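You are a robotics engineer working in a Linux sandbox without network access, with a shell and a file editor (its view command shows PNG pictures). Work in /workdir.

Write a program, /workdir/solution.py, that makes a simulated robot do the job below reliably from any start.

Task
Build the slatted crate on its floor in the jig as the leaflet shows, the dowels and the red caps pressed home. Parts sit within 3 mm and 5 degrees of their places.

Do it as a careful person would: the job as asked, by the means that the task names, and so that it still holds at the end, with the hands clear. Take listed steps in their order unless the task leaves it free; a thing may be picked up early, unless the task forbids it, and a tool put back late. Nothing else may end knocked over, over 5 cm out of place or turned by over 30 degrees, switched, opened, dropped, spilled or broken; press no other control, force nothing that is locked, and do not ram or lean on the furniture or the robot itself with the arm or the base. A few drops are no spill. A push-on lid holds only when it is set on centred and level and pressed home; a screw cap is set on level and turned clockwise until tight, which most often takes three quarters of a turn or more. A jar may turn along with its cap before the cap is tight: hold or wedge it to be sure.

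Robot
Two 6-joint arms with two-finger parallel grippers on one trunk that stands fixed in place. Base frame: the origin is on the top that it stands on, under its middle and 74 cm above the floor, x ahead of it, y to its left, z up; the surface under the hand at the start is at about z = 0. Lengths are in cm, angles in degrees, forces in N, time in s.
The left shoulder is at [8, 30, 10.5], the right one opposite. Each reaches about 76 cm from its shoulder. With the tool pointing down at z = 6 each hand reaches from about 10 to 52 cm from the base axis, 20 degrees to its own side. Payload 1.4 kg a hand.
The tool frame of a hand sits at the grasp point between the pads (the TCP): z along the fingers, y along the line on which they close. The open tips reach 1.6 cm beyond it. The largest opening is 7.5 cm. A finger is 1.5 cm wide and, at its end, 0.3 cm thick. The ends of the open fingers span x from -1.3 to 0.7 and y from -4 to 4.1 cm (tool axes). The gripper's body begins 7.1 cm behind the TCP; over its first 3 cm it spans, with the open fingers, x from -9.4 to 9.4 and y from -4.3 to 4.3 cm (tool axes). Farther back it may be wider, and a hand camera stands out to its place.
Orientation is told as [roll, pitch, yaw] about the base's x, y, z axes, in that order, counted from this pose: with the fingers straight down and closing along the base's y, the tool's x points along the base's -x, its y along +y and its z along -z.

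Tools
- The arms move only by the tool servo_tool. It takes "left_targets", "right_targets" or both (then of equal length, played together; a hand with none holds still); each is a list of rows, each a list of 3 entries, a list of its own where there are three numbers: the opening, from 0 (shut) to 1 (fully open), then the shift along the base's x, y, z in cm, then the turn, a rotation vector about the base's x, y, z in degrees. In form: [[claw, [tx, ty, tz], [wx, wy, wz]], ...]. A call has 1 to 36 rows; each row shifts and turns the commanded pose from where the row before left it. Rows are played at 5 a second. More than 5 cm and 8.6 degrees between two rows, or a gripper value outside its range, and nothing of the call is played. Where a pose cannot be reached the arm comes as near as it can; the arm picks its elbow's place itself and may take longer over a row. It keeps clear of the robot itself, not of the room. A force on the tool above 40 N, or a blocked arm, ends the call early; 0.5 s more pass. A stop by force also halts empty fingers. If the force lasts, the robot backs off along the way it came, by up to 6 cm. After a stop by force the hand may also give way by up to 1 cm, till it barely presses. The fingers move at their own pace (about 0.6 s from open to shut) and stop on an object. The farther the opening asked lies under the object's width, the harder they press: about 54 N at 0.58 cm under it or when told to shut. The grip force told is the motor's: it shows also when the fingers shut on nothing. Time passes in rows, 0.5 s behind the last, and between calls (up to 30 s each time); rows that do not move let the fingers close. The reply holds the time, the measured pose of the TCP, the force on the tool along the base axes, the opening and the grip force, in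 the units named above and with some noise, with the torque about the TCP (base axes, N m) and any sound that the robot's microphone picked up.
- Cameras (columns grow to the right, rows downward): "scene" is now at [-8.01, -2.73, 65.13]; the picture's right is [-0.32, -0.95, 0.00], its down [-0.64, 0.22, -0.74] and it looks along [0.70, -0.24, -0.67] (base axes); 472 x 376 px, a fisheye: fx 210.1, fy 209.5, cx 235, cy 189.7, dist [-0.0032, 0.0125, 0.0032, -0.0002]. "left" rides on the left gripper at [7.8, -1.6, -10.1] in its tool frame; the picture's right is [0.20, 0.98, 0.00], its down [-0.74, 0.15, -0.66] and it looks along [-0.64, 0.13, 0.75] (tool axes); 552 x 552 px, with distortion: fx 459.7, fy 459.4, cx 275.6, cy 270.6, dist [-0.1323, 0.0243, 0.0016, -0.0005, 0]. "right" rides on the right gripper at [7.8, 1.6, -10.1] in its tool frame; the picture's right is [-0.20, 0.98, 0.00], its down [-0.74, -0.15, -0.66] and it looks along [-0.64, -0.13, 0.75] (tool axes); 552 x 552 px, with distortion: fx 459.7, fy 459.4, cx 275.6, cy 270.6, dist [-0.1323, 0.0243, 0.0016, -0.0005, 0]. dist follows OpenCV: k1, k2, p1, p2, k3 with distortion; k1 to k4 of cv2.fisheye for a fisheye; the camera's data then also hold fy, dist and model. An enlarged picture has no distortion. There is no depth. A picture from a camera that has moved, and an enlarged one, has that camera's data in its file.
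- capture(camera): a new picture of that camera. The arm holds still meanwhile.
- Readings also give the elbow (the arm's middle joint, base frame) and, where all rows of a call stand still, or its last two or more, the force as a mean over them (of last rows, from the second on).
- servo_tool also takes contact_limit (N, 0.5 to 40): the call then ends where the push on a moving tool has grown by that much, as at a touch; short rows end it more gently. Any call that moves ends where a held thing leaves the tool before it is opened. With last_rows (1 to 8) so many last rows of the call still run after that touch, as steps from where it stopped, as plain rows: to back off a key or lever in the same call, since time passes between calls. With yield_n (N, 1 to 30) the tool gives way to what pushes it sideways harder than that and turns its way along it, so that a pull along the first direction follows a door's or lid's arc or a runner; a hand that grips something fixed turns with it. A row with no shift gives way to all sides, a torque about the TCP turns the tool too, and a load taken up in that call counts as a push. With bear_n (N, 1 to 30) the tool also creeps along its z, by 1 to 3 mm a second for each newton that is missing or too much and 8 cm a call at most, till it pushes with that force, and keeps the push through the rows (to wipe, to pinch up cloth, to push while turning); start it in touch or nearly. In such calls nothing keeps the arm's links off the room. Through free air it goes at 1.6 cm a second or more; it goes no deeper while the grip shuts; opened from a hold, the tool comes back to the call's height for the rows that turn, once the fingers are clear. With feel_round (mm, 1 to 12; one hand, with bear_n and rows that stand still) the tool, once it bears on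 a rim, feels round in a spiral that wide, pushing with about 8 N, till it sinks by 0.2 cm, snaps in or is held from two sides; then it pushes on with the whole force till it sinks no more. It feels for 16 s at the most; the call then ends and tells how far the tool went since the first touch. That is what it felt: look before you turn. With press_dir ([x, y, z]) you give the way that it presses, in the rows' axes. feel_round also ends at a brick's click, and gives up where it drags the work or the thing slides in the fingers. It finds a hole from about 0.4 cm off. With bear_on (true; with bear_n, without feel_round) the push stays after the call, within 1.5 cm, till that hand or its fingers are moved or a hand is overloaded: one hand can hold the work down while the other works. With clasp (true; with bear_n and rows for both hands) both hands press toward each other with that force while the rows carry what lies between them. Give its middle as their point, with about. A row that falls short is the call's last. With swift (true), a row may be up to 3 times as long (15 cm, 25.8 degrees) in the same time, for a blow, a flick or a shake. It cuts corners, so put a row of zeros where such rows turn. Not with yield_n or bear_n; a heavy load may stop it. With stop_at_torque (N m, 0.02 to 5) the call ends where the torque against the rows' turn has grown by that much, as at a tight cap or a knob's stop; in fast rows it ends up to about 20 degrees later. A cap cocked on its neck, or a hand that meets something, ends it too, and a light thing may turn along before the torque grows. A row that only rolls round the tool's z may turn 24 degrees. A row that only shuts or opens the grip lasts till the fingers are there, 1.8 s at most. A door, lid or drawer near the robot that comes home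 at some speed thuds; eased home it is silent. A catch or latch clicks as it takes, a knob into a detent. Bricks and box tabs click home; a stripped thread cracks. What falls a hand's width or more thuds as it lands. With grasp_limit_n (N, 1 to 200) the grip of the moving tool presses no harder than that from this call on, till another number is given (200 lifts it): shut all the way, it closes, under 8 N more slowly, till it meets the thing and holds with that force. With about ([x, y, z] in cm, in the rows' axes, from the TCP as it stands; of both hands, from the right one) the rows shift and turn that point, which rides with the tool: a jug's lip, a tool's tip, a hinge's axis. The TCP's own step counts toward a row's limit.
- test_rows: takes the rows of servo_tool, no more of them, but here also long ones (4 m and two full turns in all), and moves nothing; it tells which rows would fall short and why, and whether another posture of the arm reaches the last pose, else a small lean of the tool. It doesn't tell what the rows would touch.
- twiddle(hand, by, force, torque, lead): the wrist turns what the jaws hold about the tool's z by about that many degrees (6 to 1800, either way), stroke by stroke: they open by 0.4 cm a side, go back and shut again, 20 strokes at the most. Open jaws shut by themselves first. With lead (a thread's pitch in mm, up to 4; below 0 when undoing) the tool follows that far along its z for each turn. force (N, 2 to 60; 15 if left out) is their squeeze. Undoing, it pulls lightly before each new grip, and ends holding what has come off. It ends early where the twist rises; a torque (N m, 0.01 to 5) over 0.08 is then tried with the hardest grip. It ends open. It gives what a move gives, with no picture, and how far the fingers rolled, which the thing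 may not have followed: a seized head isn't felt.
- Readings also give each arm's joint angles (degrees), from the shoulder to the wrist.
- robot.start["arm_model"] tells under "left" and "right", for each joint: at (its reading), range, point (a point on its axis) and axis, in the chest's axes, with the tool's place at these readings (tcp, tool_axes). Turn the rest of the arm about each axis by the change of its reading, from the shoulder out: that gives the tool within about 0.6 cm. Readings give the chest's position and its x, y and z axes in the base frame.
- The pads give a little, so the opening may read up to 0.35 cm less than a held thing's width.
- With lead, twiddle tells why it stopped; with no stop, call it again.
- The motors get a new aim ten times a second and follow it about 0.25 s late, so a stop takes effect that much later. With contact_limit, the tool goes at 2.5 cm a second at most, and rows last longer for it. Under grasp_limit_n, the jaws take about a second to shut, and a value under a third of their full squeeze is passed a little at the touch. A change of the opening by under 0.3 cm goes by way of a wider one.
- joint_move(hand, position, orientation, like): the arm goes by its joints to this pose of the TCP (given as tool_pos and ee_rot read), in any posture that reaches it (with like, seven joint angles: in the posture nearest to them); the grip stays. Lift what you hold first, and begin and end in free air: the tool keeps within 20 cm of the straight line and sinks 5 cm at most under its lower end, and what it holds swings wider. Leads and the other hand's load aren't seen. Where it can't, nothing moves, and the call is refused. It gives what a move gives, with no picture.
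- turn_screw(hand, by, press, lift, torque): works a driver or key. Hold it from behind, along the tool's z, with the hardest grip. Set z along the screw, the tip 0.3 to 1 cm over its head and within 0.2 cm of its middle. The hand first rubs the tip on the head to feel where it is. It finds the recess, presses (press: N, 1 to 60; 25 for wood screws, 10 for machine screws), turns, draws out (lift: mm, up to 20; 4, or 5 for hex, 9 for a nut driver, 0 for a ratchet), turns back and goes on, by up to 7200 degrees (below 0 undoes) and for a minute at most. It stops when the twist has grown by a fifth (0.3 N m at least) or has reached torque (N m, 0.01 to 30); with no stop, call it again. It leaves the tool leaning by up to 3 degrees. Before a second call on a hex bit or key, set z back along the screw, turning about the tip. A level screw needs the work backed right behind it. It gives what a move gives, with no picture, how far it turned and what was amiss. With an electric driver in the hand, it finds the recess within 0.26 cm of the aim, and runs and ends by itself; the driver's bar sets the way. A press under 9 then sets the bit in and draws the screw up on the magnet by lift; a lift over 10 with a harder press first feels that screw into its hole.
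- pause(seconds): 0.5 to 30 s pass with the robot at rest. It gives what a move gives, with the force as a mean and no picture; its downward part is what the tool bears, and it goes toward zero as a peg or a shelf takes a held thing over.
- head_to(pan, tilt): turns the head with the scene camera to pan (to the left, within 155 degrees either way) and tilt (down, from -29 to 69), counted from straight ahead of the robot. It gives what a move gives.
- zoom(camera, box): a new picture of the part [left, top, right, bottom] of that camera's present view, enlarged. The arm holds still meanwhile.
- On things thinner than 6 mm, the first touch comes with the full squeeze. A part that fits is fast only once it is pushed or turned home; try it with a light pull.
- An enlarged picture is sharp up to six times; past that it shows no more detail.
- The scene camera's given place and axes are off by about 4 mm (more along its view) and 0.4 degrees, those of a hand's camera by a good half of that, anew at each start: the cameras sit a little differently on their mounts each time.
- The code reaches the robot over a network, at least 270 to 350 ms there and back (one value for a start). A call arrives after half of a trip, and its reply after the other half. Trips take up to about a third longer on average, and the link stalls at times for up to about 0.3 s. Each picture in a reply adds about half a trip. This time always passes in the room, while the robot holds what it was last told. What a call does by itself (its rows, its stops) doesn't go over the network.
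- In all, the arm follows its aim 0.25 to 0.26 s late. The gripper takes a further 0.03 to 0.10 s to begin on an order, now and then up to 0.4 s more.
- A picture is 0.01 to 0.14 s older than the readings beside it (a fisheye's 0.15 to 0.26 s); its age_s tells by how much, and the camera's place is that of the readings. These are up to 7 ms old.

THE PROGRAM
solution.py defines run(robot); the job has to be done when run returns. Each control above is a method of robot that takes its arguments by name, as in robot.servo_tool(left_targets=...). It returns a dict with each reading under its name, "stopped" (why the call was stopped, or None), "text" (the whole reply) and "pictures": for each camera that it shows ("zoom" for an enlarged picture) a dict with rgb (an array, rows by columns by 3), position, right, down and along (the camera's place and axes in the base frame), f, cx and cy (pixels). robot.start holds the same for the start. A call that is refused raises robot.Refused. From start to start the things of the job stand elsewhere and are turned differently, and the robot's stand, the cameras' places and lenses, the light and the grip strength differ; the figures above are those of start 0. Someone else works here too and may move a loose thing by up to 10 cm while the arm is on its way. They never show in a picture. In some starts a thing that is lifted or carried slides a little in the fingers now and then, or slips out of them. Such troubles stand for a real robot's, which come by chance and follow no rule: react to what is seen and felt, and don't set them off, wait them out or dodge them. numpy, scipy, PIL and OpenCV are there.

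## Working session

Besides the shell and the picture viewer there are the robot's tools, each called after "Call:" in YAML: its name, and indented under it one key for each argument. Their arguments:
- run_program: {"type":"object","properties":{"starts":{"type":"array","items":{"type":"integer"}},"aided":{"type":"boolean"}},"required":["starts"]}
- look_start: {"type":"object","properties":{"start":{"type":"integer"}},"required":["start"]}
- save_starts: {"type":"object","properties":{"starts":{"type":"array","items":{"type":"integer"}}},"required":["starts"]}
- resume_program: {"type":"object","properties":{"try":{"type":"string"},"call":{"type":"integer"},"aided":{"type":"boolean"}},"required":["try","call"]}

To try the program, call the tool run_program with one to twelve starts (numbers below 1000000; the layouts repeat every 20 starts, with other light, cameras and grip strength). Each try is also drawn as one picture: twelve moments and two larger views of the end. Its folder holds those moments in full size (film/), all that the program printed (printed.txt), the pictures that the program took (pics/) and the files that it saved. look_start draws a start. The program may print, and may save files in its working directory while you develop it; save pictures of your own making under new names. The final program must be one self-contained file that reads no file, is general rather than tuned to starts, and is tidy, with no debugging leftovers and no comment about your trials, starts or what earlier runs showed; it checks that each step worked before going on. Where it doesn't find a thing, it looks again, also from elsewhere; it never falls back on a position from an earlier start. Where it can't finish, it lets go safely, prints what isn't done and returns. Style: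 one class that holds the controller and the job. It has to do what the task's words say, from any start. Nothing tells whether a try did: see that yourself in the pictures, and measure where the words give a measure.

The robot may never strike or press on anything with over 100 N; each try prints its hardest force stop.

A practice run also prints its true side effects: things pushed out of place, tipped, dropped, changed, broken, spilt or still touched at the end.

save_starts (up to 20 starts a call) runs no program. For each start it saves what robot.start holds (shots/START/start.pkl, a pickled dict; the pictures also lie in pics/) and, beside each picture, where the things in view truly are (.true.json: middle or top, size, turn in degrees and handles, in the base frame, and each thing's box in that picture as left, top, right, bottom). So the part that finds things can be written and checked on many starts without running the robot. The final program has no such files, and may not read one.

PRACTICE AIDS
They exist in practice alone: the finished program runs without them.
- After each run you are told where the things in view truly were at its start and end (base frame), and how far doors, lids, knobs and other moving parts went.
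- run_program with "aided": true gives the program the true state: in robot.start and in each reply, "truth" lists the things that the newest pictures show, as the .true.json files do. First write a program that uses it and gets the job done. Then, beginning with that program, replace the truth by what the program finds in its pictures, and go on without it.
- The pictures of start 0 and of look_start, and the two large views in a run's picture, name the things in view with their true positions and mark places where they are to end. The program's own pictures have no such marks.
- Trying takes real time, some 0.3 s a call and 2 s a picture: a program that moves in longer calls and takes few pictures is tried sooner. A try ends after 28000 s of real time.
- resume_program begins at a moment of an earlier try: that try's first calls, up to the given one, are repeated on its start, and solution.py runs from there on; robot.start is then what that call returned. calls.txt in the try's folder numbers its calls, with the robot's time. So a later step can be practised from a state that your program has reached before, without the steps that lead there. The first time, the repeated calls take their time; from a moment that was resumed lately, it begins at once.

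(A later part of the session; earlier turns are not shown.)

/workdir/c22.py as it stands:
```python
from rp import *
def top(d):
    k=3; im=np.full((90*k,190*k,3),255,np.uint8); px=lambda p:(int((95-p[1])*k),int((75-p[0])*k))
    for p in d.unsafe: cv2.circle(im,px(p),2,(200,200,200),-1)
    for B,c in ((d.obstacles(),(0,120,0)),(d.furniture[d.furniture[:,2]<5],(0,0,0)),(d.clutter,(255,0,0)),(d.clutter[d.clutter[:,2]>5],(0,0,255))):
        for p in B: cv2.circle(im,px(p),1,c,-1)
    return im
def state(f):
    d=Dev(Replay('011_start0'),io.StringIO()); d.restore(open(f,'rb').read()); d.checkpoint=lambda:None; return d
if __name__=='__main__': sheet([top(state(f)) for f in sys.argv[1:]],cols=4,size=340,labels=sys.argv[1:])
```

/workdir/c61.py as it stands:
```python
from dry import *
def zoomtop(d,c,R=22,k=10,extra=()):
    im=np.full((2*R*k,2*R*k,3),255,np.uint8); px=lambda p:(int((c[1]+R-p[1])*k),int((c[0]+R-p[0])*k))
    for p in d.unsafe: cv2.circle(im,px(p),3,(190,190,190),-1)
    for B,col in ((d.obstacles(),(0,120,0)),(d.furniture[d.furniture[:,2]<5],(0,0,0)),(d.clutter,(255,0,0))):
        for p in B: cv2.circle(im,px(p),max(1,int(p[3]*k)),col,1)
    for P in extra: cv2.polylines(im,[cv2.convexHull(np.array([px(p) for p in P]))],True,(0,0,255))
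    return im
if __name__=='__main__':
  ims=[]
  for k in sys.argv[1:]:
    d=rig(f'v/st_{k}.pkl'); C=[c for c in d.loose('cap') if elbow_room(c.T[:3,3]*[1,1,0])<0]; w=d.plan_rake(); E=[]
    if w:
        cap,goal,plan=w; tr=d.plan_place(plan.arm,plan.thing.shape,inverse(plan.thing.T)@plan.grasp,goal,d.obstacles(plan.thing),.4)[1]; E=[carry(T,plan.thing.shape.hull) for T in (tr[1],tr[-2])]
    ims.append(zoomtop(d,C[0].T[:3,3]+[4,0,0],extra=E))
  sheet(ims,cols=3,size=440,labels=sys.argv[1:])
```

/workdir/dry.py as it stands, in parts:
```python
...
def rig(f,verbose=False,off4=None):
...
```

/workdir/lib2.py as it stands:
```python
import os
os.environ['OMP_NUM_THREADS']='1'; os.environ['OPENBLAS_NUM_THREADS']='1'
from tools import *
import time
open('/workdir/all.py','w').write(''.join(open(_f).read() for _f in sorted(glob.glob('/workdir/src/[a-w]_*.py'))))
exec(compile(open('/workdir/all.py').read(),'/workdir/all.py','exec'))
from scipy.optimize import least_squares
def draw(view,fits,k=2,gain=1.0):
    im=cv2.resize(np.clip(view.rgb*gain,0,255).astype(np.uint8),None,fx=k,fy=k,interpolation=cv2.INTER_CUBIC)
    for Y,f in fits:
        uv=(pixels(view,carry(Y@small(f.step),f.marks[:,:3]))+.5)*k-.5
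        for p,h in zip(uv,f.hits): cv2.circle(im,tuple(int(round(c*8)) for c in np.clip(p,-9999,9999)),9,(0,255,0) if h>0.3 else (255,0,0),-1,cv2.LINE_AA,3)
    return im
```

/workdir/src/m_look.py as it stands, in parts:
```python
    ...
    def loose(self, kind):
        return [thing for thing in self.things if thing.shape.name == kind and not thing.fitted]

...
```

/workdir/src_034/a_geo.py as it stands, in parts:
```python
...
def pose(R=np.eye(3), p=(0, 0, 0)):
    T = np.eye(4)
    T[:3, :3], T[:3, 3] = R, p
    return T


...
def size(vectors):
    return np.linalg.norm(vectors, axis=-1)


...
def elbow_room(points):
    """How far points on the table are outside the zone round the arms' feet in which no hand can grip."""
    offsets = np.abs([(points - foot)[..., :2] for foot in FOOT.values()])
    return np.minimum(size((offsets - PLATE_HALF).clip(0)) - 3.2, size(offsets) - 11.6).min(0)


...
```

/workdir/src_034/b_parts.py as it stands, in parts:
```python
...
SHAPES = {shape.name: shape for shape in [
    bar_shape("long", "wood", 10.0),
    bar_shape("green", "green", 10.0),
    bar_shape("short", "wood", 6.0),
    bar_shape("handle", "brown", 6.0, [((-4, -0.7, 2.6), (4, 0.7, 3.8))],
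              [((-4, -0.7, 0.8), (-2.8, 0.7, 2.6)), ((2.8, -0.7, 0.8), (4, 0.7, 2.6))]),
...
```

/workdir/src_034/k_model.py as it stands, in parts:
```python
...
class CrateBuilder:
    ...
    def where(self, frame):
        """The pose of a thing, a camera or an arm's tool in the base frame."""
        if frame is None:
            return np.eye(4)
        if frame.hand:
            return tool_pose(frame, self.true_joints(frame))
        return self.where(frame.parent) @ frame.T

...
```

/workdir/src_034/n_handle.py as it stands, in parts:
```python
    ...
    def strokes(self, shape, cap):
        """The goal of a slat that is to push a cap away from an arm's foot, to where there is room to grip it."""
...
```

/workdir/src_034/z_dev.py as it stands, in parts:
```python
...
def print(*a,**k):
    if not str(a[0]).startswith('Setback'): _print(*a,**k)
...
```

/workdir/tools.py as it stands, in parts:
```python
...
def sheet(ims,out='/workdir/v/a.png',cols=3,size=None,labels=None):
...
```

Call:
run_program:
  starts: [701,703,704,706,707,708,709,712,713,714,717,719]
  aided: true

```text
start 701: the program ran to its end; ended at 1842 s after 1122 calls; force stops 0; side effects: none; picture: runs/034_start701/film.png
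truly, at the start (base frame, cm): long drilled slat middle [13.0, 50.6, 0.8], turned -134.0 degrees; long drilled slat middle [38.3, 40.0, 0.8], turned -91.0 degrees; short drilled slat middle [9.2, -6.5, 0.8], turned 85.0 degrees; short drilled slat middle [55.6, 1.6, 0.8], turned 92.0 degrees; green slat middle [28.4, 40.1, 0.8], turned -86.0 degrees; green slat middle [45.2, 42.0, 0.8], turned -88.0 degrees; short drilled slat middle [48.8, -7.5, 0.8], turned 74.0 degrees; short drilled slat middle [24.3, -16.8, 0.8], turned -130.0 degrees; long drilled slat middle [50.4, 41.9, 0.8], turned -90.0 degrees; long drilled slat middle [33.3, 40.0, 0.8], turned -90.0 degrees; crate handle middle [38.8, -16.1, 2.3], turned 70.0 degrees; crate handle middle [58.6, -31.1, 2.3], turned 14.0 degrees; corner dowel middle [23.8, -31.0, 6.8], turned -90.0 degrees; corner dowel middle [28.8, -30.9, 6.8], turned -91.0 degrees; corner dowel middle [33.8, -30.9, 6.8], turned -79.0 degrees; corner dowel middle [38.8, -31.0, 6.8], turned -90.0 degrees
truly, at the end (base frame, cm): long drilled slat middle [41.3, 10.1, 3.6], turned 90.0 degrees; long drilled slat middle [41.3, 10.1, 10.0], turned 90.0 degrees; short drilled slat middle [35.2, 20.0, 5.2], turned -180.0 degrees; short drilled slat middle [35.3, 20.0, 8.4], turned -180.0 degrees; green slat middle [41.3, 10.1, 6.8], turned 90.0 degrees; green slat middle [29.3, 10.0, 6.8], turned 90.0 degrees; short drilled slat middle [35.3, 0.0, 8.4], turned 0.0 degrees; short drilled slat middle [35.3, 0.1, 5.2], turned -180.0 degrees; long drilled slat middle [29.3, 10.0, 10.0], turned 90.0 degrees; long drilled slat middle [29.3, 10.0, 3.6], turned 90.0 degrees; crate handle middle [35.2, 20.0, 13.1], turned -180.0 degrees; crate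 handle middle [35.4, 0.1, 13.1], turned 0.0 degrees; dowel cap middle [41.3, 20.0, 13.5], turned 143.0 degrees; dowel cap middle [29.3, 20.0, 13.5], turned 121.0 degrees; dowel cap middle [41.3, 0.0, 13.5], turned 92.0 degrees; dowel cap middle [29.3, 0.0, 13.5], turned -155.0 degrees
The crate is built.
done calls 1122 pics 452 real 2648 cpu 69 left 0

start 703: the program ran to its end; ended at 2193 s after 1251 calls; force stops 0; side effects: none; picture: runs/034_start703/film.png
truly, at the start (base frame, cm): long drilled slat middle [25.9, 33.9, 0.8], turned -85.0 degrees; long drilled slat middle [37.9, 28.3, 0.8], turned -89.0 degrees; short drilled slat middle [18.7, -22.9, 0.8], turned 171.0 degrees; short drilled slat middle [48.5, -26.0, 0.8], turned -91.0 degrees; green slat middle [15.9, 23.3, 0.8], turned -85.0 degrees; green slat middle [43.7, 30.3, 0.8], turned -94.0 degrees; short drilled slat middle [13.5, -1.9, 0.8], turned -58.0 degrees; short drilled slat middle [37.3, -27.1, 0.8], turned -117.0 degrees; long drilled slat middle [50.2, 30.2, 0.8], turned -91.0 degrees; long drilled slat middle [32.4, 33.7, 0.8], turned -89.0 degrees; crate handle middle [35.3, -46.5, 2.3], turned -179.0 degrees; crate handle middle [57.1, -20.4, 2.3], turned 119.0 degrees; corner dowel middle [33.8, -41.0, 6.8], turned -90.0 degrees; corner dowel middle [38.8, -41.0, 6.8], turned -90.0 degrees; dowel cap middle [20.6, -15.2, 1.1], turned -36.0 degrees; dowel cap middle [28.0, -15.9, 1.1], turned 83.0 degrees
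truly, at the end (base frame, cm): long drilled slat middle [29.3, 0.1, 10.0], turned 90.0 degrees; long drilled slat middle [29.2, 0.1, 3.6], turned -90.0 degrees; short drilled slat middle [35.3, -9.9, 5.2], turned 180.0 degrees; short drilled slat middle [35.3, -9.9, 8.4], turned 180.0 degrees; green slat middle [41.3, 0.1, 6.8], turned -90.0 degrees; green slat middle [29.3, 0.1, 6.8], turned 90.0 degrees; short drilled slat middle [35.3, 10.1, 5.2], turned 0.0 degrees; short drilled slat middle [35.3, 10.1, 8.4], turned 0.0 degrees; long drilled slat middle [41.3, 0.1, 10.0], turned 90.0 degrees; long drilled slat middle [41.3, 0.1, 3.6], turned 90.0 degrees; crate handle middle [35.3, 10.1, 13.1], turned -180.0 degrees; crate handle middle [35.3, -9.9, 13.1], turned 180.0 degrees; dowel cap middle [41.3, 10.1, 13.5], turned 24.0 degrees; dowel cap middle [29.3, 10.1, 13.5], turned -108.0 degrees; dowel cap middle [29.3, -9.9, 13.5], turned 52.0 degrees; dowel cap middle [41.3, -9.9, 13.5], turned -43.0 degrees
The crate is built.
done calls 1251 pics 512 real 3058 cpu 111 left 0

start 704: the program ran to its end; ended at 2096 s after 1154 calls; force stops 0; side effects: none; picture: runs/034_start704/film.png
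truly, at the start (base frame, cm): long drilled slat middle [1.1, 47.4, 0.8], turned -36.0 degrees; long drilled slat middle [33.5, 53.0, 0.8], turned -85.0 degrees; short drilled slat middle [19.9, -4.3, 0.8], turned -118.0 degrees; short drilled slat middle [48.2, -16.8, 0.8], turned 178.0 degrees; green slat middle [17.2, 50.7, 0.8], turned -96.0 degrees; green slat middle [40.4, 57.5, 0.8], turned -88.0 degrees; short drilled slat middle [7.6, -12.8, 0.8], turned 76.0 degrees; short drilled slat middle [35.6, -1.4, 0.8], turned -95.0 degrees; long drilled slat middle [44.8, 55.0, 0.8], turned -90.0 degrees; long drilled slat middle [25.0, 56.4, 0.8], turned -89.0 degrees; crate handle middle [10.5, 10.7, 2.3], turned 166.0 degrees; crate handle middle [52.4, 12.5, 2.3], turned 132.0 degrees; corner dowel middle [18.8, -16.0, 6.8], turned -90.0 degrees; corner dowel middle [23.8, -16.0, 6.8], turned -90.0 degrees; corner dowel middle [28.8, -16.0, 6.8], turned -90.0 degrees; corner dowel middle [33.8, -16.0, 6.8], turned -90.0 degrees
truly, at the end (base frame, cm): long drilled slat middle [36.2, 25.0, 3.6], turned 90.0 degrees; long drilled slat middle [36.2, 24.9, 10.0], turned 90.0 degrees; short drilled slat middle [30.2, 34.9, 8.4], turned 0.0 degrees; short drilled slat middle [30.2, 15.0, 8.4], turned -180.0 degrees; green slat middle [36.2, 24.9, 6.8], turned 90.0 degrees; green slat middle [24.3, 24.9, 6.8], turned 90.0 degrees; short drilled slat middle [30.3, 34.9, 5.2], turned 180.0 degrees; short drilled slat middle [30.3, 14.9, 5.2], turned 0.0 degrees; long drilled slat middle [24.2, 25.0, 10.0], turned 90.0 degrees; long drilled slat middle [24.2, 25.0, 3.6], turned 90.0 degrees; crate handle middle [30.2, 35.0, 13.1], turned 180.0 degrees; crate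 handle middle [30.2, 14.9, 13.1], turned -180.0 degrees; dowel cap middle [36.2, 14.9, 13.5], turned 137.0 degrees; dowel cap middle [24.2, 34.9, 13.5], turned 176.0 degrees; dowel cap middle [36.2, 34.9, 13.5], turned 150.0 degrees; dowel cap middle [24.2, 14.9, 13.5], turned 140.0 degrees
A long slat slipped from the left hand.
A cap slipped from the left hand.
The crate is built.
done calls 1154 pics 482 real 2803 cpu 95 left 0

start 706: the program ran to its end; ended at 1879 s after 1103 calls; force stops 0; side effects: none; picture: runs/034_start706/film.png
truly, at the start (base frame, cm): long drilled slat middle [13.4, 50.9, 0.8], turned 86.0 degrees; long drilled slat middle [39.2, 48.8, 0.8], turned -93.0 degrees; short drilled slat middle [28.9, -6.9, 0.8], turned -64.0 degrees; short drilled slat middle [54.6, 12.9, 0.8], turned -45.0 degrees; green slat middle [23.4, 50.9, 0.8], turned -85.0 degrees; green slat middle [44.9, 47.2, 0.8], turned -95.0 degrees; short drilled slat middle [64.1, -3.9, 0.8], turned -70.0 degrees; short drilled slat middle [38.1, -6.1, 0.8], turned -90.0 degrees; long drilled slat middle [50.5, 43.5, 0.8], turned -92.0 degrees; long drilled slat middle [33.0, 51.9, 0.8], turned -93.0 degrees; crate handle middle [15.8, 1.6, 2.3], turned 85.0 degrees; crate handle middle [55.4, -19.8, 2.3], turned -163.0 degrees; corner dowel middle [23.8, -21.0, 6.8], turned -90.0 degrees; corner dowel middle [28.8, -21.0, 6.8], turned -90.0 degrees; corner dowel middle [33.8, -21.0, 6.8], turned -90.0 degrees; corner dowel middle [38.8, -21.0, 6.8], turned -90.0 degrees
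truly, at the end (base frame, cm): long drilled slat middle [41.2, 20.0, 3.6], turned -90.0 degrees; long drilled slat middle [41.2, 20.0, 10.0], turned 90.0 degrees; short drilled slat middle [35.2, 29.9, 5.2], turned 0.0 degrees; short drilled slat middle [35.2, 30.0, 8.4], turned 0.0 degrees; green slat middle [41.2, 19.9, 6.8], turned 90.0 degrees; green slat middle [29.2, 20.0, 6.8], turned 90.0 degrees; short drilled slat middle [35.2, 10.0, 8.4], turned 0.0 degrees; short drilled slat middle [35.2, 9.9, 5.2], turned 0.0 degrees; long drilled slat middle [29.2, 20.0, 10.0], turned 90.0 degrees; long drilled slat middle [29.2, 20.0, 3.6], turned 90.0 degrees; crate handle middle [35.2, 29.9, 13.1], turned -180.0 degrees; crate handle middle [35.3, 9.9, 13.1], turned -180.0 degrees; corner dowel middle [29.2, 9.9, 7.4], turned -44.0 degrees; dowel cap middle [15.6, 33.2, 1.1], turned -13.0 degrees; dowel cap middle [29.2, 29.9, 13.5], turned -67.0 degrees; dowel cap middle [41.2, 30.0, 13.5], turned 142.0 degrees
Stopped because no cap was within reach. Not done: cap.
done calls 1103 pics 454 real 2688 cpu 77 left 1

start 707: the program ran to its end; ended at 1886 s after 1111 calls; force stops 0; side effects: none; picture: runs/034_start707/film.png
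truly, at the start (base frame, cm): long drilled slat middle [23.2, 49.1, 0.8], turned -90.0 degrees; long drilled slat middle [36.4, 52.5, 0.8], turned -111.0 degrees; short drilled slat middle [31.1, -7.8, 0.8], turned -75.0 degrees; short drilled slat middle [57.2, 2.7, 0.8], turned -35.0 degrees; green slat middle [27.8, 50.0, 0.8], turned -90.0 degrees; green slat middle [44.6, 52.5, 0.8], turned -89.0 degrees; short drilled slat middle [24.4, -5.4, 0.8], turned -86.0 degrees; short drilled slat middle [11.0, -11.3, 0.8], turned -74.0 degrees; long drilled slat middle [49.7, 50.5, 0.8], turned -88.0 degrees; long drilled slat middle [8.3, 49.0, 0.8], turned 106.0 degrees; crate handle middle [23.8, -26.8, 2.3], turned -174.0 degrees; crate handle middle [50.4, -12.5, 2.3], turned 9.0 degrees; corner dowel middle [23.8, -21.0, 6.8], turned -90.0 degrees; corner dowel middle [28.8, -21.0, 6.8], turned -90.0 degrees; corner dowel middle [33.8, -21.0, 6.8], turned -90.0 degrees; corner dowel middle [38.8, -21.0, 6.8], turned -90.0 degrees
truly, at the end (base frame, cm): long drilled slat middle [41.2, 20.0, 10.0], turned 90.0 degrees; long drilled slat middle [29.2, 20.0, 3.6], turned 90.0 degrees; short drilled slat middle [35.2, 10.0, 5.2], turned 0.0 degrees; short drilled slat middle [35.2, 9.9, 8.4], turned 0.0 degrees; green slat middle [41.2, 20.0, 6.8], turned 90.0 degrees; green slat middle [29.2, 20.0, 6.8], turned 90.0 degrees; short drilled slat middle [35.2, 29.9, 8.4], turned 0.0 degrees; short drilled slat middle [35.2, 29.9, 5.2], turned 0.0 degrees; long drilled slat middle [29.2, 20.0, 10.0], turned 90.0 degrees; long drilled slat middle [41.2, 20.0, 3.6], turned -90.0 degrees; crate handle middle [35.1, 9.9, 13.1], turned 0.0 degrees; crate handle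 middle [35.2, 29.9, 13.1], turned 0.0 degrees; dowel cap middle [29.2, 10.0, 13.5], turned 126.0 degrees; dowel cap middle [41.2, 9.9, 13.5], turned 33.0 degrees; dowel cap middle [41.2, 29.9, 13.5], turned -70.0 degrees; dowel cap middle [29.2, 30.0, 13.5], turned 160.0 degrees
The crate is built.
done calls 1111 pics 472 real 2665 cpu 82 left 0

start 708: the program ran to its end; ended at 1871 s after 1059 calls; force stops 0; side effects: none; picture: runs/034_start708/film.png
truly, at the start (base frame, cm): long drilled slat middle [15.1, 60.6, 0.8], turned 45.0 degrees; long drilled slat middle [39.2, 61.6, 0.8], turned -91.0 degrees; short drilled slat middle [27.3, 4.7, 0.8], turned 105.0 degrees; short drilled slat middle [56.5, -11.9, 0.8], turned 117.0 degrees; green slat middle [27.4, 62.3, 0.8], turned -89.0 degrees; green slat middle [44.4, 60.8, 0.8], turned -91.0 degrees; short drilled slat middle [15.4, -6.8, 0.8], turned 81.0 degrees; short drilled slat middle [41.1, 5.1, 0.8], turned 66.0 degrees; long drilled slat middle [49.5, 60.2, 0.8], turned -91.0 degrees; long drilled slat middle [33.5, 63.6, 0.8], turned -85.0 degrees; crate handle middle [33.3, 3.0, 2.3], turned -90.0 degrees; crate handle middle [56.0, 12.1, 2.3], turned -100.0 degrees; corner dowel middle [23.8, -11.0, 6.8], turned -90.0 degrees; corner dowel middle [28.8, -11.0, 6.8], turned -90.0 degrees; corner dowel middle [33.8, -11.0, 6.8], turned -90.0 degrees; corner dowel middle [38.8, -11.0, 6.8], turned -90.0 degrees
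truly, at the end (base frame, cm): long drilled slat middle [41.2, 30.0, 3.6], turned 90.0 degrees; long drilled slat middle [41.2, 29.9, 10.0], turned 90.0 degrees; short drilled slat middle [35.2, 19.9, 5.2], turned 180.0 degrees; short drilled slat middle [35.2, 19.9, 8.4], turned 180.0 degrees; green slat middle [41.2, 29.9, 6.8], turned -90.0 degrees; green slat middle [29.2, 29.9, 6.8], turned 90.0 degrees; short drilled slat middle [35.2, 39.9, 5.2], turned -180.0 degrees; short drilled slat middle [35.2, 39.9, 8.4], turned 180.0 degrees; long drilled slat middle [29.2, 29.9, 10.0], turned -90.0 degrees; long drilled slat middle [29.2, 29.9, 3.6], turned 90.0 degrees; crate handle middle [35.2, 39.9, 13.1], turned 0.0 degrees; crate handle middle [35.2, 19.9, 13.1], turned 0.0 degrees; dowel cap middle [29.2, 39.9, 13.5], turned -33.0 degrees; dowel cap middle [29.2, 19.9, 13.5], turned 27.0 degrees; dowel cap middle [41.2, 19.9, 13.5], turned 55.0 degrees; dowel cap middle [41.2, 39.9, 13.5], turned -117.0 degrees
The crate is built.
done calls 1059 pics 453 real 2749 cpu 82 left 0

start 709: the program ran to its end; ended at 1793 s after 1070 calls; force stops 0; side effects: none; picture: runs/034_start709/film.png
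truly, at the start (base frame, cm): long drilled slat middle [19.5, 57.8, 0.8], turned -88.0 degrees; long drilled slat middle [36.6, 61.0, 0.8], turned -82.0 degrees; short drilled slat middle [58.7, 2.1, 0.8], turned 49.0 degrees; short drilled slat middle [58.2, 15.2, 0.8], turned -18.0 degrees; green slat middle [0.8, 48.8, 0.8], turned -64.0 degrees; green slat middle [44.3, 64.0, 0.8], turned -96.0 degrees; short drilled slat middle [10.1, -12.5, 0.8], turned 93.0 degrees; short drilled slat middle [12.4, 15.0, 0.8], turned -118.0 degrees; long drilled slat middle [49.9, 61.2, 0.8], turned -91.0 degrees; long drilled slat middle [27.1, 59.4, 0.8], turned 104.0 degrees; crate handle middle [31.6, 3.5, 2.3], turned -119.0 degrees; crate handle middle [56.6, 23.0, 2.3], turned 6.0 degrees; corner dowel middle [23.8, -11.0, 6.8], turned -90.0 degrees; corner dowel middle [28.8, -11.0, 6.8], turned -90.0 degrees; corner dowel middle [33.8, -11.0, 6.8], turned -90.0 degrees; corner dowel middle [38.8, -11.0, 6.8], turned -90.0 degrees
truly, at the end (base frame, cm): long drilled slat middle [41.3, 29.9, 3.6], turned -90.0 degrees; long drilled slat middle [41.3, 29.9, 10.0], turned -90.0 degrees; short drilled slat middle [35.3, 19.9, 8.4], turned 180.0 degrees; short drilled slat middle [35.4, 40.0, 8.4], turned 0.0 degrees; green slat middle [41.3, 29.9, 6.8], turned 90.0 degrees; green slat middle [29.2, 30.0, 6.8], turned 90.0 degrees; short drilled slat middle [35.3, 40.0, 5.2], turned 180.0 degrees; short drilled slat middle [35.3, 19.9, 5.2], turned 0.0 degrees; long drilled slat middle [29.3, 29.9, 10.0], turned -90.0 degrees; long drilled slat middle [29.3, 29.9, 3.6], turned -90.0 degrees; crate handle middle [35.3, 40.0, 13.1], turned 0.0 degrees; crate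 handle middle [35.3, 19.9, 13.1], turned -1.0 degrees; dowel cap middle [41.3, 39.9, 13.5], turned 117.0 degrees; dowel cap middle [29.3, 20.0, 13.5], turned 39.0 degrees; dowel cap middle [29.3, 40.0, 13.5], turned 147.0 degrees; dowel cap middle [41.3, 19.9, 13.5], turned 54.0 degrees
The crate is built.
done calls 1070 pics 453 real 2702 cpu 71 left 0

start 712: the program ran to its end; ended at 1964 s after 1120 calls; force stops 0; side effects: none; picture: runs/034_start712/film.png
truly, at the start (base frame, cm): long drilled slat middle [9.7, 9.6, 0.8], turned -1.0 degrees; long drilled slat middle [39.5, 19.5, 0.8], turned -86.0 degrees; short drilled slat middle [27.8, -39.3, 0.8], turned -81.0 degrees; short drilled slat middle [55.1, -26.2, 0.8], turned -21.0 degrees; green slat middle [24.8, 18.6, 0.8], turned -88.0 degrees; green slat middle [44.8, 25.0, 0.8], turned -88.0 degrees; short drilled slat middle [22.0, -36.4, 0.8], turned -88.0 degrees; short drilled slat middle [42.7, -40.4, 0.8], turned -78.0 degrees; long drilled slat middle [49.8, 20.0, 0.8], turned -90.0 degrees; long drilled slat middle [32.2, 18.8, 0.8], turned -87.0 degrees; crate handle middle [33.5, -36.3, 2.3], turned -91.0 degrees; crate handle middle [55.9, -41.8, 2.3], turned 117.0 degrees; corner dowel middle [23.8, -51.0, 6.8], turned -90.0 degrees; dowel cap middle [21.3, -13.2, 1.1], turned 18.0 degrees; dowel cap middle [11.8, -6.0, 1.1], turned -38.0 degrees; dowel cap middle [15.5, -23.5, 1.1], turned -58.0 degrees
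truly, at the end (base frame, cm): long drilled slat middle [41.2, -10.0, 3.6], turned 90.0 degrees; long drilled slat middle [41.2, -10.0, 10.0], turned -90.0 degrees; short drilled slat middle [35.2, 0.0, 5.2], turned 0.0 degrees; short drilled slat middle [35.2, -20.0, 8.4], turned 0.0 degrees; green slat middle [41.2, -10.0, 6.8], turned -90.0 degrees; green slat middle [29.2, -10.0, 6.8], turned -90.0 degrees; short drilled slat middle [35.1, 0.0, 8.4], turned 0.0 degrees; short drilled slat middle [35.2, -20.0, 5.2], turned 0.0 degrees; long drilled slat middle [29.1, -10.0, 10.0], turned -90.0 degrees; long drilled slat middle [29.2, -10.0, 3.6], turned -90.0 degrees; crate handle middle [35.1, 0.0, 13.1], turned -180.0 degrees; crate handle middle [35.2, -20.0, 13.1], turned 180.0 degrees; dowel cap middle [29.2, 0.0, 13.5], turned 112.0 degrees; dowel cap middle [41.2, -20.0, 13.5], turned -99.0 degrees; dowel cap middle [41.2, 0.0, 13.5], turned -2.0 degrees; dowel cap middle [29.2, -20.0, 13.5], turned -168.0 degrees
The crate is built.
done calls 1120 pics 459 real 2818 cpu 102 left 0

start 713: the program ran to its end; ended at 1846 s after 1143 calls; force stops 0; side effects: none; picture: runs/034_start713/film.png
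truly, at the start (base frame, cm): long drilled slat middle [10.1, 54.6, 0.8], turned -100.0 degrees; long drilled slat middle [38.5, 58.6, 0.8], turned -89.0 degrees; short drilled slat middle [35.0, 5.3, 0.8], turned 102.0 degrees; short drilled slat middle [46.3, 7.0, 0.8], turned 90.0 degrees; green slat middle [27.7, 61.1, 0.8], turned -92.0 degrees; green slat middle [45.0, 58.1, 0.8], turned -93.0 degrees; short drilled slat middle [19.2, 9.6, 0.8], turned 117.0 degrees; short drilled slat middle [58.5, 15.0, 0.8], turned 144.0 degrees; long drilled slat middle [50.5, 60.4, 0.8], turned -90.0 degrees; long drilled slat middle [33.1, 64.2, 0.8], turned -89.0 degrees; crate handle middle [37.4, -14.9, 2.3], turned 5.0 degrees; crate handle middle [51.9, -5.9, 2.3], turned 167.0 degrees; corner dowel middle [23.8, -11.0, 6.8], turned -90.0 degrees; corner dowel middle [28.8, -11.0, 6.8], turned -90.0 degrees; corner dowel middle [33.8, -11.0, 6.8], turned -90.0 degrees; corner dowel middle [38.8, -11.0, 6.8], turned -90.0 degrees
truly, at the end (base frame, cm): long drilled slat middle [41.2, 30.0, 3.6], turned -90.0 degrees; long drilled slat middle [41.2, 30.0, 10.0], turned 90.0 degrees; short drilled slat middle [35.2, 20.0, 5.2], turned 180.0 degrees; short drilled slat middle [35.2, 40.0, 8.4], turned -180.0 degrees; green slat middle [41.2, 30.0, 6.8], turned 90.0 degrees; green slat middle [29.2, 30.0, 6.8], turned 90.0 degrees; short drilled slat middle [35.2, 40.0, 5.2], turned 180.0 degrees; short drilled slat middle [35.1, 20.0, 8.4], turned -180.0 degrees; long drilled slat middle [29.2, 30.0, 10.0], turned 90.0 degrees; long drilled slat middle [29.2, 30.0, 3.6], turned 90.0 degrees; crate handle middle [35.1, 20.0, 13.1], turned 0.0 degrees; crate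 handle middle [35.1, 40.0, 13.1], turned 180.0 degrees; dowel cap middle [41.2, 40.0, 13.5], turned -172.0 degrees; dowel cap middle [29.2, 20.0, 13.5], turned -137.0 degrees; dowel cap middle [41.2, 20.0, 13.5], turned 118.0 degrees; dowel cap middle [29.2, 40.0, 13.5], turned -159.0 degrees
The crate is built.
done calls 1143 pics 504 real 2772 cpu 68 left 0

start 714: the program ran to its end; ended at 2402 s after 1355 calls; force stops 2, the hardest at 40 N; side effects: none; picture: runs/034_start714/film.png
truly, at the start (base frame, cm): long drilled slat middle [19.0, 60.7, 0.8], turned -143.0 degrees; long drilled slat middle [39.6, 48.8, 0.8], turned -92.0 degrees; short drilled slat middle [27.9, -9.2, 0.8], turned -94.0 degrees; short drilled slat middle [39.8, -7.4, 0.8], turned 40.0 degrees; green slat middle [22.2, 21.5, 0.8], turned 95.0 degrees; green slat middle [44.3, 50.0, 0.8], turned -90.0 degrees; short drilled slat middle [4.5, -18.5, 0.8], turned 167.0 degrees; short drilled slat middle [55.1, -15.7, 0.8], turned 85.0 degrees; long drilled slat middle [49.1, 55.5, 0.8], turned -88.0 degrees; long drilled slat middle [33.2, 52.2, 0.8], turned -86.0 degrees; crate handle middle [11.8, 7.5, 2.3], turned -117.0 degrees; crate handle middle [63.5, 2.2, 2.3], turned 138.0 degrees; corner dowel middle [23.8, -21.0, 6.8], turned -90.0 degrees; corner dowel middle [28.8, -21.0, 6.8], turned -90.0 degrees; corner dowel middle [33.8, -21.0, 6.8], turned -90.0 degrees; corner dowel middle [38.8, -21.0, 6.8], turned -90.0 degrees
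truly, at the end (base frame, cm): long drilled slat middle [29.3, 20.1, 3.6], turned 90.0 degrees; long drilled slat middle [41.2, 20.1, 10.0], turned 90.0 degrees; short drilled slat middle [35.2, 30.1, 5.2], turned 0.0 degrees; short drilled slat middle [35.4, 10.0, 5.2], turned 0.0 degrees; green slat middle [41.2, 20.2, 6.8], turned 90.0 degrees; green slat middle [29.2, 20.0, 6.8], turned 90.0 degrees; short drilled slat middle [35.3, 10.1, 8.4], turned 1.0 degrees; short drilled slat middle [35.2, 30.0, 8.4], turned -180.0 degrees; long drilled slat middle [29.2, 20.1, 10.0], turned 90.0 degrees; long drilled slat middle [41.2, 20.1, 3.6], turned 90.0 degrees; crate handle middle [35.2, 30.0, 13.1], turned 0.0 degrees; crate handle middle [35.3, 10.2, 13.1], turned -179.0 degrees; dowel cap middle [29.4, 10.0, 13.5], turned 172.0 degrees; dowel cap middle [41.2, 10.2, 13.4], turned -125.0 degrees; dowel cap middle [41.2, 30.1, 13.5], turned -57.0 degrees; dowel cap middle [29.2, 30.0, 13.5], turned -102.0 degrees
A short slat slipped from the left hand.
The crate is built.
done calls 1355 pics 551 real 3423 cpu 182 left 0

start 717: the program ran to its end; ended at 1760 s after 1141 calls; force stops 0; side effects: none; picture: runs/034_start717/film.png
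truly, at the start (base frame, cm): long drilled slat middle [11.5, 58.0, 0.8], turned 17.0 degrees; long drilled slat middle [39.2, 60.0, 0.8], turned -95.0 degrees; short drilled slat middle [35.3, 0.9, 0.8], turned -72.0 degrees; short drilled slat middle [44.7, 3.3, 0.8], turned 86.0 degrees; green slat middle [28.1, 63.3, 0.8], turned -87.0 degrees; green slat middle [44.3, 60.0, 0.8], turned -90.0 degrees; short drilled slat middle [18.4, 7.0, 0.8], turned -66.0 degrees; short drilled slat middle [57.9, 0.5, 0.8], turned 116.0 degrees; long drilled slat middle [48.7, 68.3, 0.8], turned -89.0 degrees; long drilled slat middle [33.1, 59.7, 0.8], turned -91.0 degrees; crate handle middle [4.7, 13.6, 2.3], turned 122.0 degrees; crate handle middle [57.5, 21.1, 2.3], turned -141.0 degrees; corner dowel middle [23.8, -11.0, 6.8], turned -90.0 degrees; corner dowel middle [28.8, -11.0, 6.8], turned -90.0 degrees; corner dowel middle [33.8, -11.0, 6.8], turned -90.0 degrees; corner dowel middle [38.8, -11.0, 6.8], turned -90.0 degrees
truly, at the end (base frame, cm): long drilled slat middle [29.2, 29.9, 3.6], turned -90.0 degrees; long drilled slat middle [41.2, 29.9, 10.0], turned 90.0 degrees; short drilled slat middle [35.2, 19.9, 5.2], turned 0.0 degrees; short drilled slat middle [35.2, 39.9, 8.4], turned 180.0 degrees; green slat middle [41.2, 30.0, 6.8], turned -90.0 degrees; green slat middle [29.2, 30.0, 6.8], turned 90.0 degrees; short drilled slat middle [35.2, 39.9, 5.2], turned 0.0 degrees; short drilled slat middle [35.2, 19.9, 8.4], turned -180.0 degrees; long drilled slat middle [29.2, 29.8, 10.0], turned -90.0 degrees; long drilled slat middle [41.2, 29.9, 3.6], turned -90.0 degrees; crate handle middle [35.2, 39.9, 13.1], turned 180.0 degrees; crate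 handle middle [35.2, 19.9, 13.1], turned 180.0 degrees; dowel cap middle [29.2, 19.9, 13.5], turned -46.0 degrees; dowel cap middle [41.2, 39.9, 13.5], turned 68.0 degrees; dowel cap middle [29.2, 39.9, 13.5], turned 53.0 degrees; dowel cap middle [41.2, 19.9, 13.5], turned 131.0 degrees
The crate is built.
done calls 1141 pics 455 real 2735 cpu 72 left 0

start 719: the program ran to its end; ended at 1782 s after 1042 calls; force stops 0; side effects: none; picture: runs/034_start719/film.png
truly, at the start (base frame, cm): long drilled slat middle [16.7, 60.8, 0.8], turned 68.0 degrees; long drilled slat middle [38.7, 69.8, 0.8], turned 96.0 degrees; short drilled slat middle [25.0, 2.5, 0.8], turned -94.0 degrees; short drilled slat middle [61.1, -6.0, 0.8], turned -123.0 degrees; green slat middle [29.1, 59.7, 0.8], turned -90.0 degrees; green slat middle [44.3, 60.0, 0.8], turned -90.0 degrees; short drilled slat middle [12.3, -5.1, 0.8], turned -127.0 degrees; short drilled slat middle [41.5, 14.3, 0.8], turned 0.0 degrees; long drilled slat middle [49.4, 43.8, 0.8], turned 95.0 degrees; long drilled slat middle [33.3, 60.0, 0.8], turned -90.0 degrees; crate handle middle [35.1, 3.0, 2.3], turned -76.0 degrees; crate handle middle [48.2, -10.5, 2.3], turned -86.0 degrees; corner dowel middle [23.8, -11.0, 6.8], turned -90.0 degrees; corner dowel middle [28.8, -11.0, 6.8], turned -90.0 degrees; corner dowel middle [33.8, -11.0, 6.8], turned -90.0 degrees; corner dowel middle [38.8, -11.0, 6.8], turned -90.0 degrees
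truly, at the end (base frame, cm): long drilled slat middle [41.2, 30.0, 3.6], turned 90.0 degrees; long drilled slat middle [29.2, 30.0, 10.0], turned 90.0 degrees; short drilled slat middle [35.2, 39.9, 5.2], turned 0.0 degrees; short drilled slat middle [35.2, 20.0, 8.4], turned 0.0 degrees; green slat middle [41.2, 30.0, 6.8], turned -90.0 degrees; green slat middle [29.2, 30.0, 6.8], turned -90.0 degrees; short drilled slat middle [35.2, 20.0, 5.2], turned 0.0 degrees; short drilled slat middle [35.2, 40.0, 8.4], turned 0.0 degrees; long drilled slat middle [41.2, 29.9, 10.0], turned 90.0 degrees; long drilled slat middle [29.2, 30.0, 3.6], turned -90.0 degrees; crate handle middle [35.2, 40.0, 13.1], turned 0.0 degrees; crate handle middle [35.2, 20.0, 13.1], turned 0.0 degrees; dowel cap middle [41.2, 20.0, 13.5], turned 17.0 degrees; dowel cap middle [41.2, 40.0, 13.5], turned -8.0 degrees; dowel cap middle [29.2, 40.0, 13.5], turned -94.0 degrees; dowel cap middle [29.2, 20.0, 13.5], turned 57.0 degrees
The crate is built.
done calls 1042 pics 444 real 2723 cpu 70 left 0
```

```bash
cd /workdir; cat > dg.sh <<'EOF'
for f in runs/$1_*/log.txt; do echo "$(echo $f | cut -c6-17) snaps $(grep -c 'heard:.*snap' $f) pops $(grep -c 'heard:.*pop' $f) $(grep '  square' $f | cut -c8-140 | tr '\n' ' ')"; grep SETBACK $f | sed 's/; the commanded pose.*one)//; s/(the readings are from after the stop)//; s/ follow play//' | head -${2:-6} | cut -c1-210; done
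EOF
sh dg.sh 034 12; grep -n "rake" runs/034_start706/log.txt | cut -c1-170 | head
```

```text
034_start701 snaps 8 pops 0 square [ 0.6  0.3 -0.2] [ 0.6  0.2 -0.2] [ 0.5  0.6 -0.3] [ 0.3  0.3 -0.2] 
034_start703 snaps 8 pops 0 square [0.9 0.2 0.2] [1.  0.3 0.3] [0.6 0.1 0.4] [ 0.6  0.4 -0.2] 
85 SETBACK the long slat is held badly for pushing a cap @ rake_out rake
349 SETBACK the long slat lies askew in the fingers @ fit deliver fetch pick check_load find_in_hand
369 SETBACK the long slat lies askew in the fingers @ fit deliver thread insert line_up watch find_in_hand
378 SETBACK the long slat lies askew in the fingers @ fit deliver fetch set_down check_load find_in_hand
388 SETBACK the long slat lies askew in the fingers @ fit deliver fetch set_down check_load find_in_hand
406 SETBACK the long slat isn't where it was @ fit deliver fetch pick check_lying
628 SETBACK the right arm stopped (out of reach) @ fit deliver fetch pick glide play
034_start704 snaps 8 pops 0 square [0.7 0.1 0.1] [ 0.6  0.  -0.2] [ 0.7  0.1 -0.1] [0.7 0.1 0. ] 
138 SETBACK the left arm can't get there @ fit deliver fetch pick glide
760 SETBACK the left arm stopped (stopped in row 11 (left hand): the held thing left the tool @ fit deliver fetch pick glide
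924 SETBACK the left arm stopped (stopped in row 14 (left hand): the held thing left the tool @ fit deliver bring carry_to travel go_along
034_start706 snaps 7 pops 0 
87 SETBACK parts are missing: long @ search
1093 SETBACK no cap was within reach @ fit deliver fetch
1094 SETBACK no cap was within reach @ fit deliver fetch
1095 SETBACK no cap was within reach @ fit deliver fetch
1096 SETBACK no cap was within reach @ fit deliver fetch
1097 SETBACK no cap was within reach @ fit deliver fetch
1098 SETBACK no cap was within reach @ fit deliver fetch
1099 SETBACK no cap was within reach @ fit deliver fetch
1100 SETBACK no cap was within reach @ fit deliver fetch
034_start707 snaps 8 pops 0 square [0.8 0.3 0.4] [-0.3 -0.1 -0.3] [0.2 0.2 0.3] [ 0.3  0.4 -0.1] 
89 SETBACK parts are missing: long @ search
99 SETBACK parts are missing: long @ search
034_start708 snaps 8 pops 0 square [ 0.5 -0.  -0. ] [-0.5  0.2 -0.3] [ 0.4  0.1 -0. ] [-0.4  0.2 -0.2] 
034_start709 snaps 8 pops 0 square [ 0.6  0.  -0. ] [0.5 0.3 0.3] [ 0.7 -0.1 -0.2] [0.3 0.1 0.1] 
034_start712 snaps 8 pops 0 square [ 0.3 -0.4 -0.1] [ 0.2 -0.1  0. ] [ 0.1 -0.2 -0.2] [0.4 0.1 0.3] 
034_start713 snaps 8 pops 0 square [-0.8  0.  -0.2] [ 0.6 -0.   0.2] [ 0.4 -0.1  0.1] [ 0.5 -0.2 -0.1] 
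433 SETBACK the long slat won't go in @ fit deliver thread insert
034_start714 snaps 8 pops 0 square [0.7 0.3 0.1] [-0.9  1.   0.3] [ 0.2  0.2 -0.1] [ 0.6  0.1 -0.1] 
85 SETBACK the long slat isn't where it was @ rake_out rake pick check_lying
216 SETBACK the dowel isn't in its place @ fit is_home
390 SETBACK the right arm can't get there @ fit deliver insert line_up glide
396 SETBACK the right arm can't get there @ fit deliver fetch set_down glide
722 SETBACK the left arm stopped (stopped in row 6 (left hand): the force on the tool passed its limit at 40 N  @ fit deliver bring carry_to travel go_along
723 SETBACK the left arm stopped (stopped in row 8 (left hand): the force on the tool passed its limit at 40 N  @ free_hands raise_load
726 SETBACK the left arm stopped (stopped in row 6 (left hand): the held thing left the tool @ fit deliver fetch set_down carry_to travel go_along
850 SETBACK no short slat was within reach @ fit deliver fetch
034_start717 snaps 8 pops 0 square [ 0.2 -0.  -0.1] [ 0.5 -0.   0.6] [ 0.2 -0.1  0.1] [ 0.5 -0.1 -0. ] 
034_start719 snaps 8 pops 0 square [ 0.8 -0.1 -0.1] [-0.2 -0.3 -0.2] [ 0.7 -0.1  0.1] [ 0.4 -0.1 -0. ] 
```

```bash
cd /workdir && cat > c76.py <<'EOF'
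from c61 import *
import re
np.set_printoptions(precision=1,suppress=True,linewidth=200)
run='runs/034_start706'; n=sorted(int(re.findall(r'state(\d+)',f)[0]) for f in glob.glob(run+'/state*')); print(n[:4])
d=rig(f'{run}/state{n[1]}.pkl'); print([(c.T[:3,3],round(elbow_room(c.T[:3,3]),1)) for c in d.loose('cap')])
cap=min(d.loose('cap'),key=lambda c:size(c.T[:2,3]-[15.6,33.2]))
for kind in ('long','short'):
    G=d.strokes(SHAPES[kind],cap); print(kind,len(G))
sheet([zoomtop(d,cap.T[:3,3]+[4,0,0],R=30),top(d)],cols=2,size=560,labels=['706',''])
EOF
python c76.py
```

```text
[87, 97, 165, 235]
[(array([48.5,  0.2,  0. ]), np.float64(40.3)), (array([8.8, 7.9, 0. ]), np.float64(8.9)), (array([16.6, 22.9,  0. ]), np.float64(1.1)), (array([ 61.8, -65. ,   0. ]), np.float64(54.2))]
long 120
short 120
```

View /workdir/v/a.png

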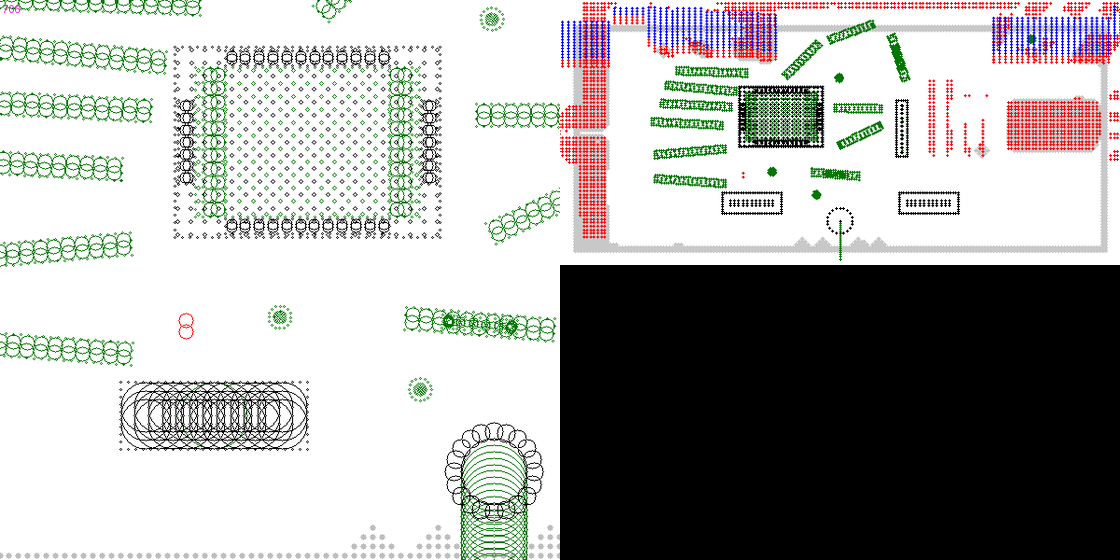

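```bash
cd /workdir && cat vv.py | head -20; cat > c77.py <<'EOF'
from c44 import *
import re
np.set_printoptions(precision=1,suppress=True,linewidth=200)
for run in sorted(glob.glob('runs/034*')+glob.glob('runs/030*')):
    n=[int(l.split()[0]) for l in open(run+'/log.txt') if re.match(r'\d+ (fit|rake) ',l)][0]; d=state(f'{run}/state{n}.pkl')
    S={}
    for l in open(run+'/log.txt'):
        m=re.match(r'(\d+)     v \d+ (\w) (.*)\|',l)
        if m and int(m.group(1))<=n:
            for k,s,x in re.findall(r'(\w\d+):(\d+)\S*?(X?)\d*(?= |$)',m.group(3)): S.setdefault(k,[]).append((m.group(2),int(s),x))
    o=[]
    for k,v in S.items():
        h=[s for c,s,x in v if c!='s' and not x]
        if not h or max(h)<50: o.append(f"{k}{d.where(d.things[int(k[1:])])[:2,3]} "+' '.join(f'{c}{s}{x}' for c,s,x in v))
    print(run[5:],n,' | '.join(o))
EOF
python c77.py | cut -c1-330
```

```text
# vv.py RUN n1 n2 ... [kind=cap] [half=70] [raw] : logged views with fitted marks
from lib2 import *
def vv(run,ns,kind=None,half=70,raw=False,cols=3,size=500,out='/workdir/v/a.png'):
    d=rundir(run); V={v[0]:v for v in pickle.load(open(d+'/views.pkl','rb'))}; fs=picfiles(d); ims=[]
    for n in ns:
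        _,k,c,F=V[n]; view=make_view(loadpic(fs[k])); H,W=view.rgb.shape[:2]
        c0=np.array([W/2,H/2]); h=max(W,H)/2
        if kind:
            C=[x for x in F if x[0]==kind]
            if C:
                P=[pixels(view,carry(x[1],x[2])).mean(0) for x in C]; c0=min(P,key=lambda p:size_(p-[W/2,H/2])); h=half
        z=size/(2*h); M=np.array([[z,0,size/2-z*c0[0]],[0,z,size/2-z*c0[1]]])
        im=cv2.warpAffine(view.rgb,M,(size,size),flags=cv2.INTER_CUBIC)
        if not raw:
            for name,Y,m,hits,s,Y0 in F:
                uv=pixels(view,carry(Y,m))@M[:,:2].T+M[:,2]
                for p,hh in zip(uv,hits): cv2.circle(im,tuple(int(round(c*8)) for c in np.clip(p,-9999,9999)),8,((0,255,0) if s else (0,200,255)) if hh>0.3 else (255,0,255),-1,cv2.LINE_AA,3)
        ims.append(im)
    sheet(ims,out,cols,labels=[f'{n} {V[n][2]}' for n in ns])
size_=size
030_start601 83 d17[ 24.2 -31.4] s54 | d18[ 29.1 -31.2] s3X | d19[ 34.1 -31.2] s76 | d20[ 39.1 -31.1] s21X
030_start603 77 d17[ 23.8 -41.2] s48 | d18[ 28.8 -41.2] s50 | d19[ 33.8 -41.2] s44 | d20[ 38.8 -41.2] s22X
030_start604 84 d16[ 33.9 -15.9] s63 | d17[ 28.9 -15.9] s67 | d18[ 23.9 -15.9] s67 | d19[ 18.9 -16. ] s70
030_start606 84 d16[ 38.7 -21. ] s64 | d17[ 33.7 -21. ] s60 | d18[ 28.7 -21. ] s58 | d19[ 23.7 -21. ] s62
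030_start608 81 d17[ 38.8 -10.8] s43 | d18[ 33.8 -10.8] s39 | d19[ 28.8 -10.8] s42 | d20[ 23.7 -10.9] s48
030_start609 80 g15[ 0.9 48.8] s72 | d17[ 23.8 -10.5] s23X | d18[ 28.8 -10.6] s29X | d19[ 33.8 -10.6] s40 | d20[ 38.9 -10.8] s49
030_start611 77 d17[ 23.8 -41.1] s51 | d18[ 28.8 -41.1] s53 | d19[ 33.8 -41.1] s46 | d20[ 38.9 -41.1] s22X
030_start612 81 d16[ 38.8 -51.4] s36X
030_start614 77 d17[ 24.2 -19.6] s24X | d18[ 29.1 -20.5] s31X | d19[ 34.  -21.1] s64 | d20[ 38.9 -22.1] s41
030_start615 84 
030_start618 77 d17[ 38.8 -41.2] s23X | d18[ 33.8 -41.2] s48 | d19[ 28.8 -41.2] s57 | d20[ 23.8 -41.1] s56
030_start619 80 d17[ 23.8 -10.9] s56 | d18[ 28.9 -10.8] s42 | d19[ 33.9 -10.8] s38 | d20[ 38.9 -10.8] s47
034_start701 80 d17[ 24.2 -31.4] s53 | d18[ 29.2 -31.2] s23X | d19[ 34.1 -31.1] s80 | d20[ 39.1 -31.1] s33X
034_start703 77 d17[ 38.9 -41.2] s22X | d18[ 33.9 -41.2] s49 | d19[ 28.9 -41.2] s57 | d20[ 23.8 -41.1] s63
034_start704 79 d17[ 19.1 -14.6] s17X | d18[ 24.1 -15.4] s24X | d19[ 29. -16.] s56 | d20[ 34.  -16.6] s39
034_start706 97 c15[ 61.8 -65. ] l8X s54 r0X r41 | d16[ 38.8 -21. ] s57 | d17[ 33.8 -21. ] s57 | d18[ 28.8 -21. ] s53 | d19[ 23.8 -21. ] s50
034_start707 107 d16[ 38.9 -21.1] s66
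034_start708 80 d17[ 38.8 -10.6] s34X | d18[ 33.8 -10.6] s38 | d19[ 28.7 -10.7] s31X | d20[ 23.7 -10.6] s25X
034_start709 80 g16[ 0.9 48.7] s77 | d17[ 38.8 -10.9] s37 | d18[ 33.8 -10.9] s34X | d19[ 28.8 -10.8] s31X | d20[ 23.8 -10.9] s30X
034_start712 81 d19[ 38.9 -51.3] s23X
034_start713 80 d17[ 38.7 -11. ] s71 | d18[ 33.6 -10.8] s26X | d19[ 28.7 -10.7] s41 | d20[ 23.6 -10.6] s33X
034_start714 78 d17[ 38.8 -21. ] s66 | d18[ 33.8 -21. ] s64 | d19[ 28.8 -21. ] s63 | d20[ 23.8 -21. ] s66
034_start717 81 d17[ 38.7 -10.9] s66 | d18[ 33.7 -10.8] s42 | d19[ 28.7 -10.8] s43 | d20[ 23.7 -10.9] s54
034_start719 86 d17[ 23.7 -11.1] s53 | d18[ 28.7 -11.1] s43 | d19[ 33.7 -11.1] s60 | d20[ 38.7 -11.1] s59
```

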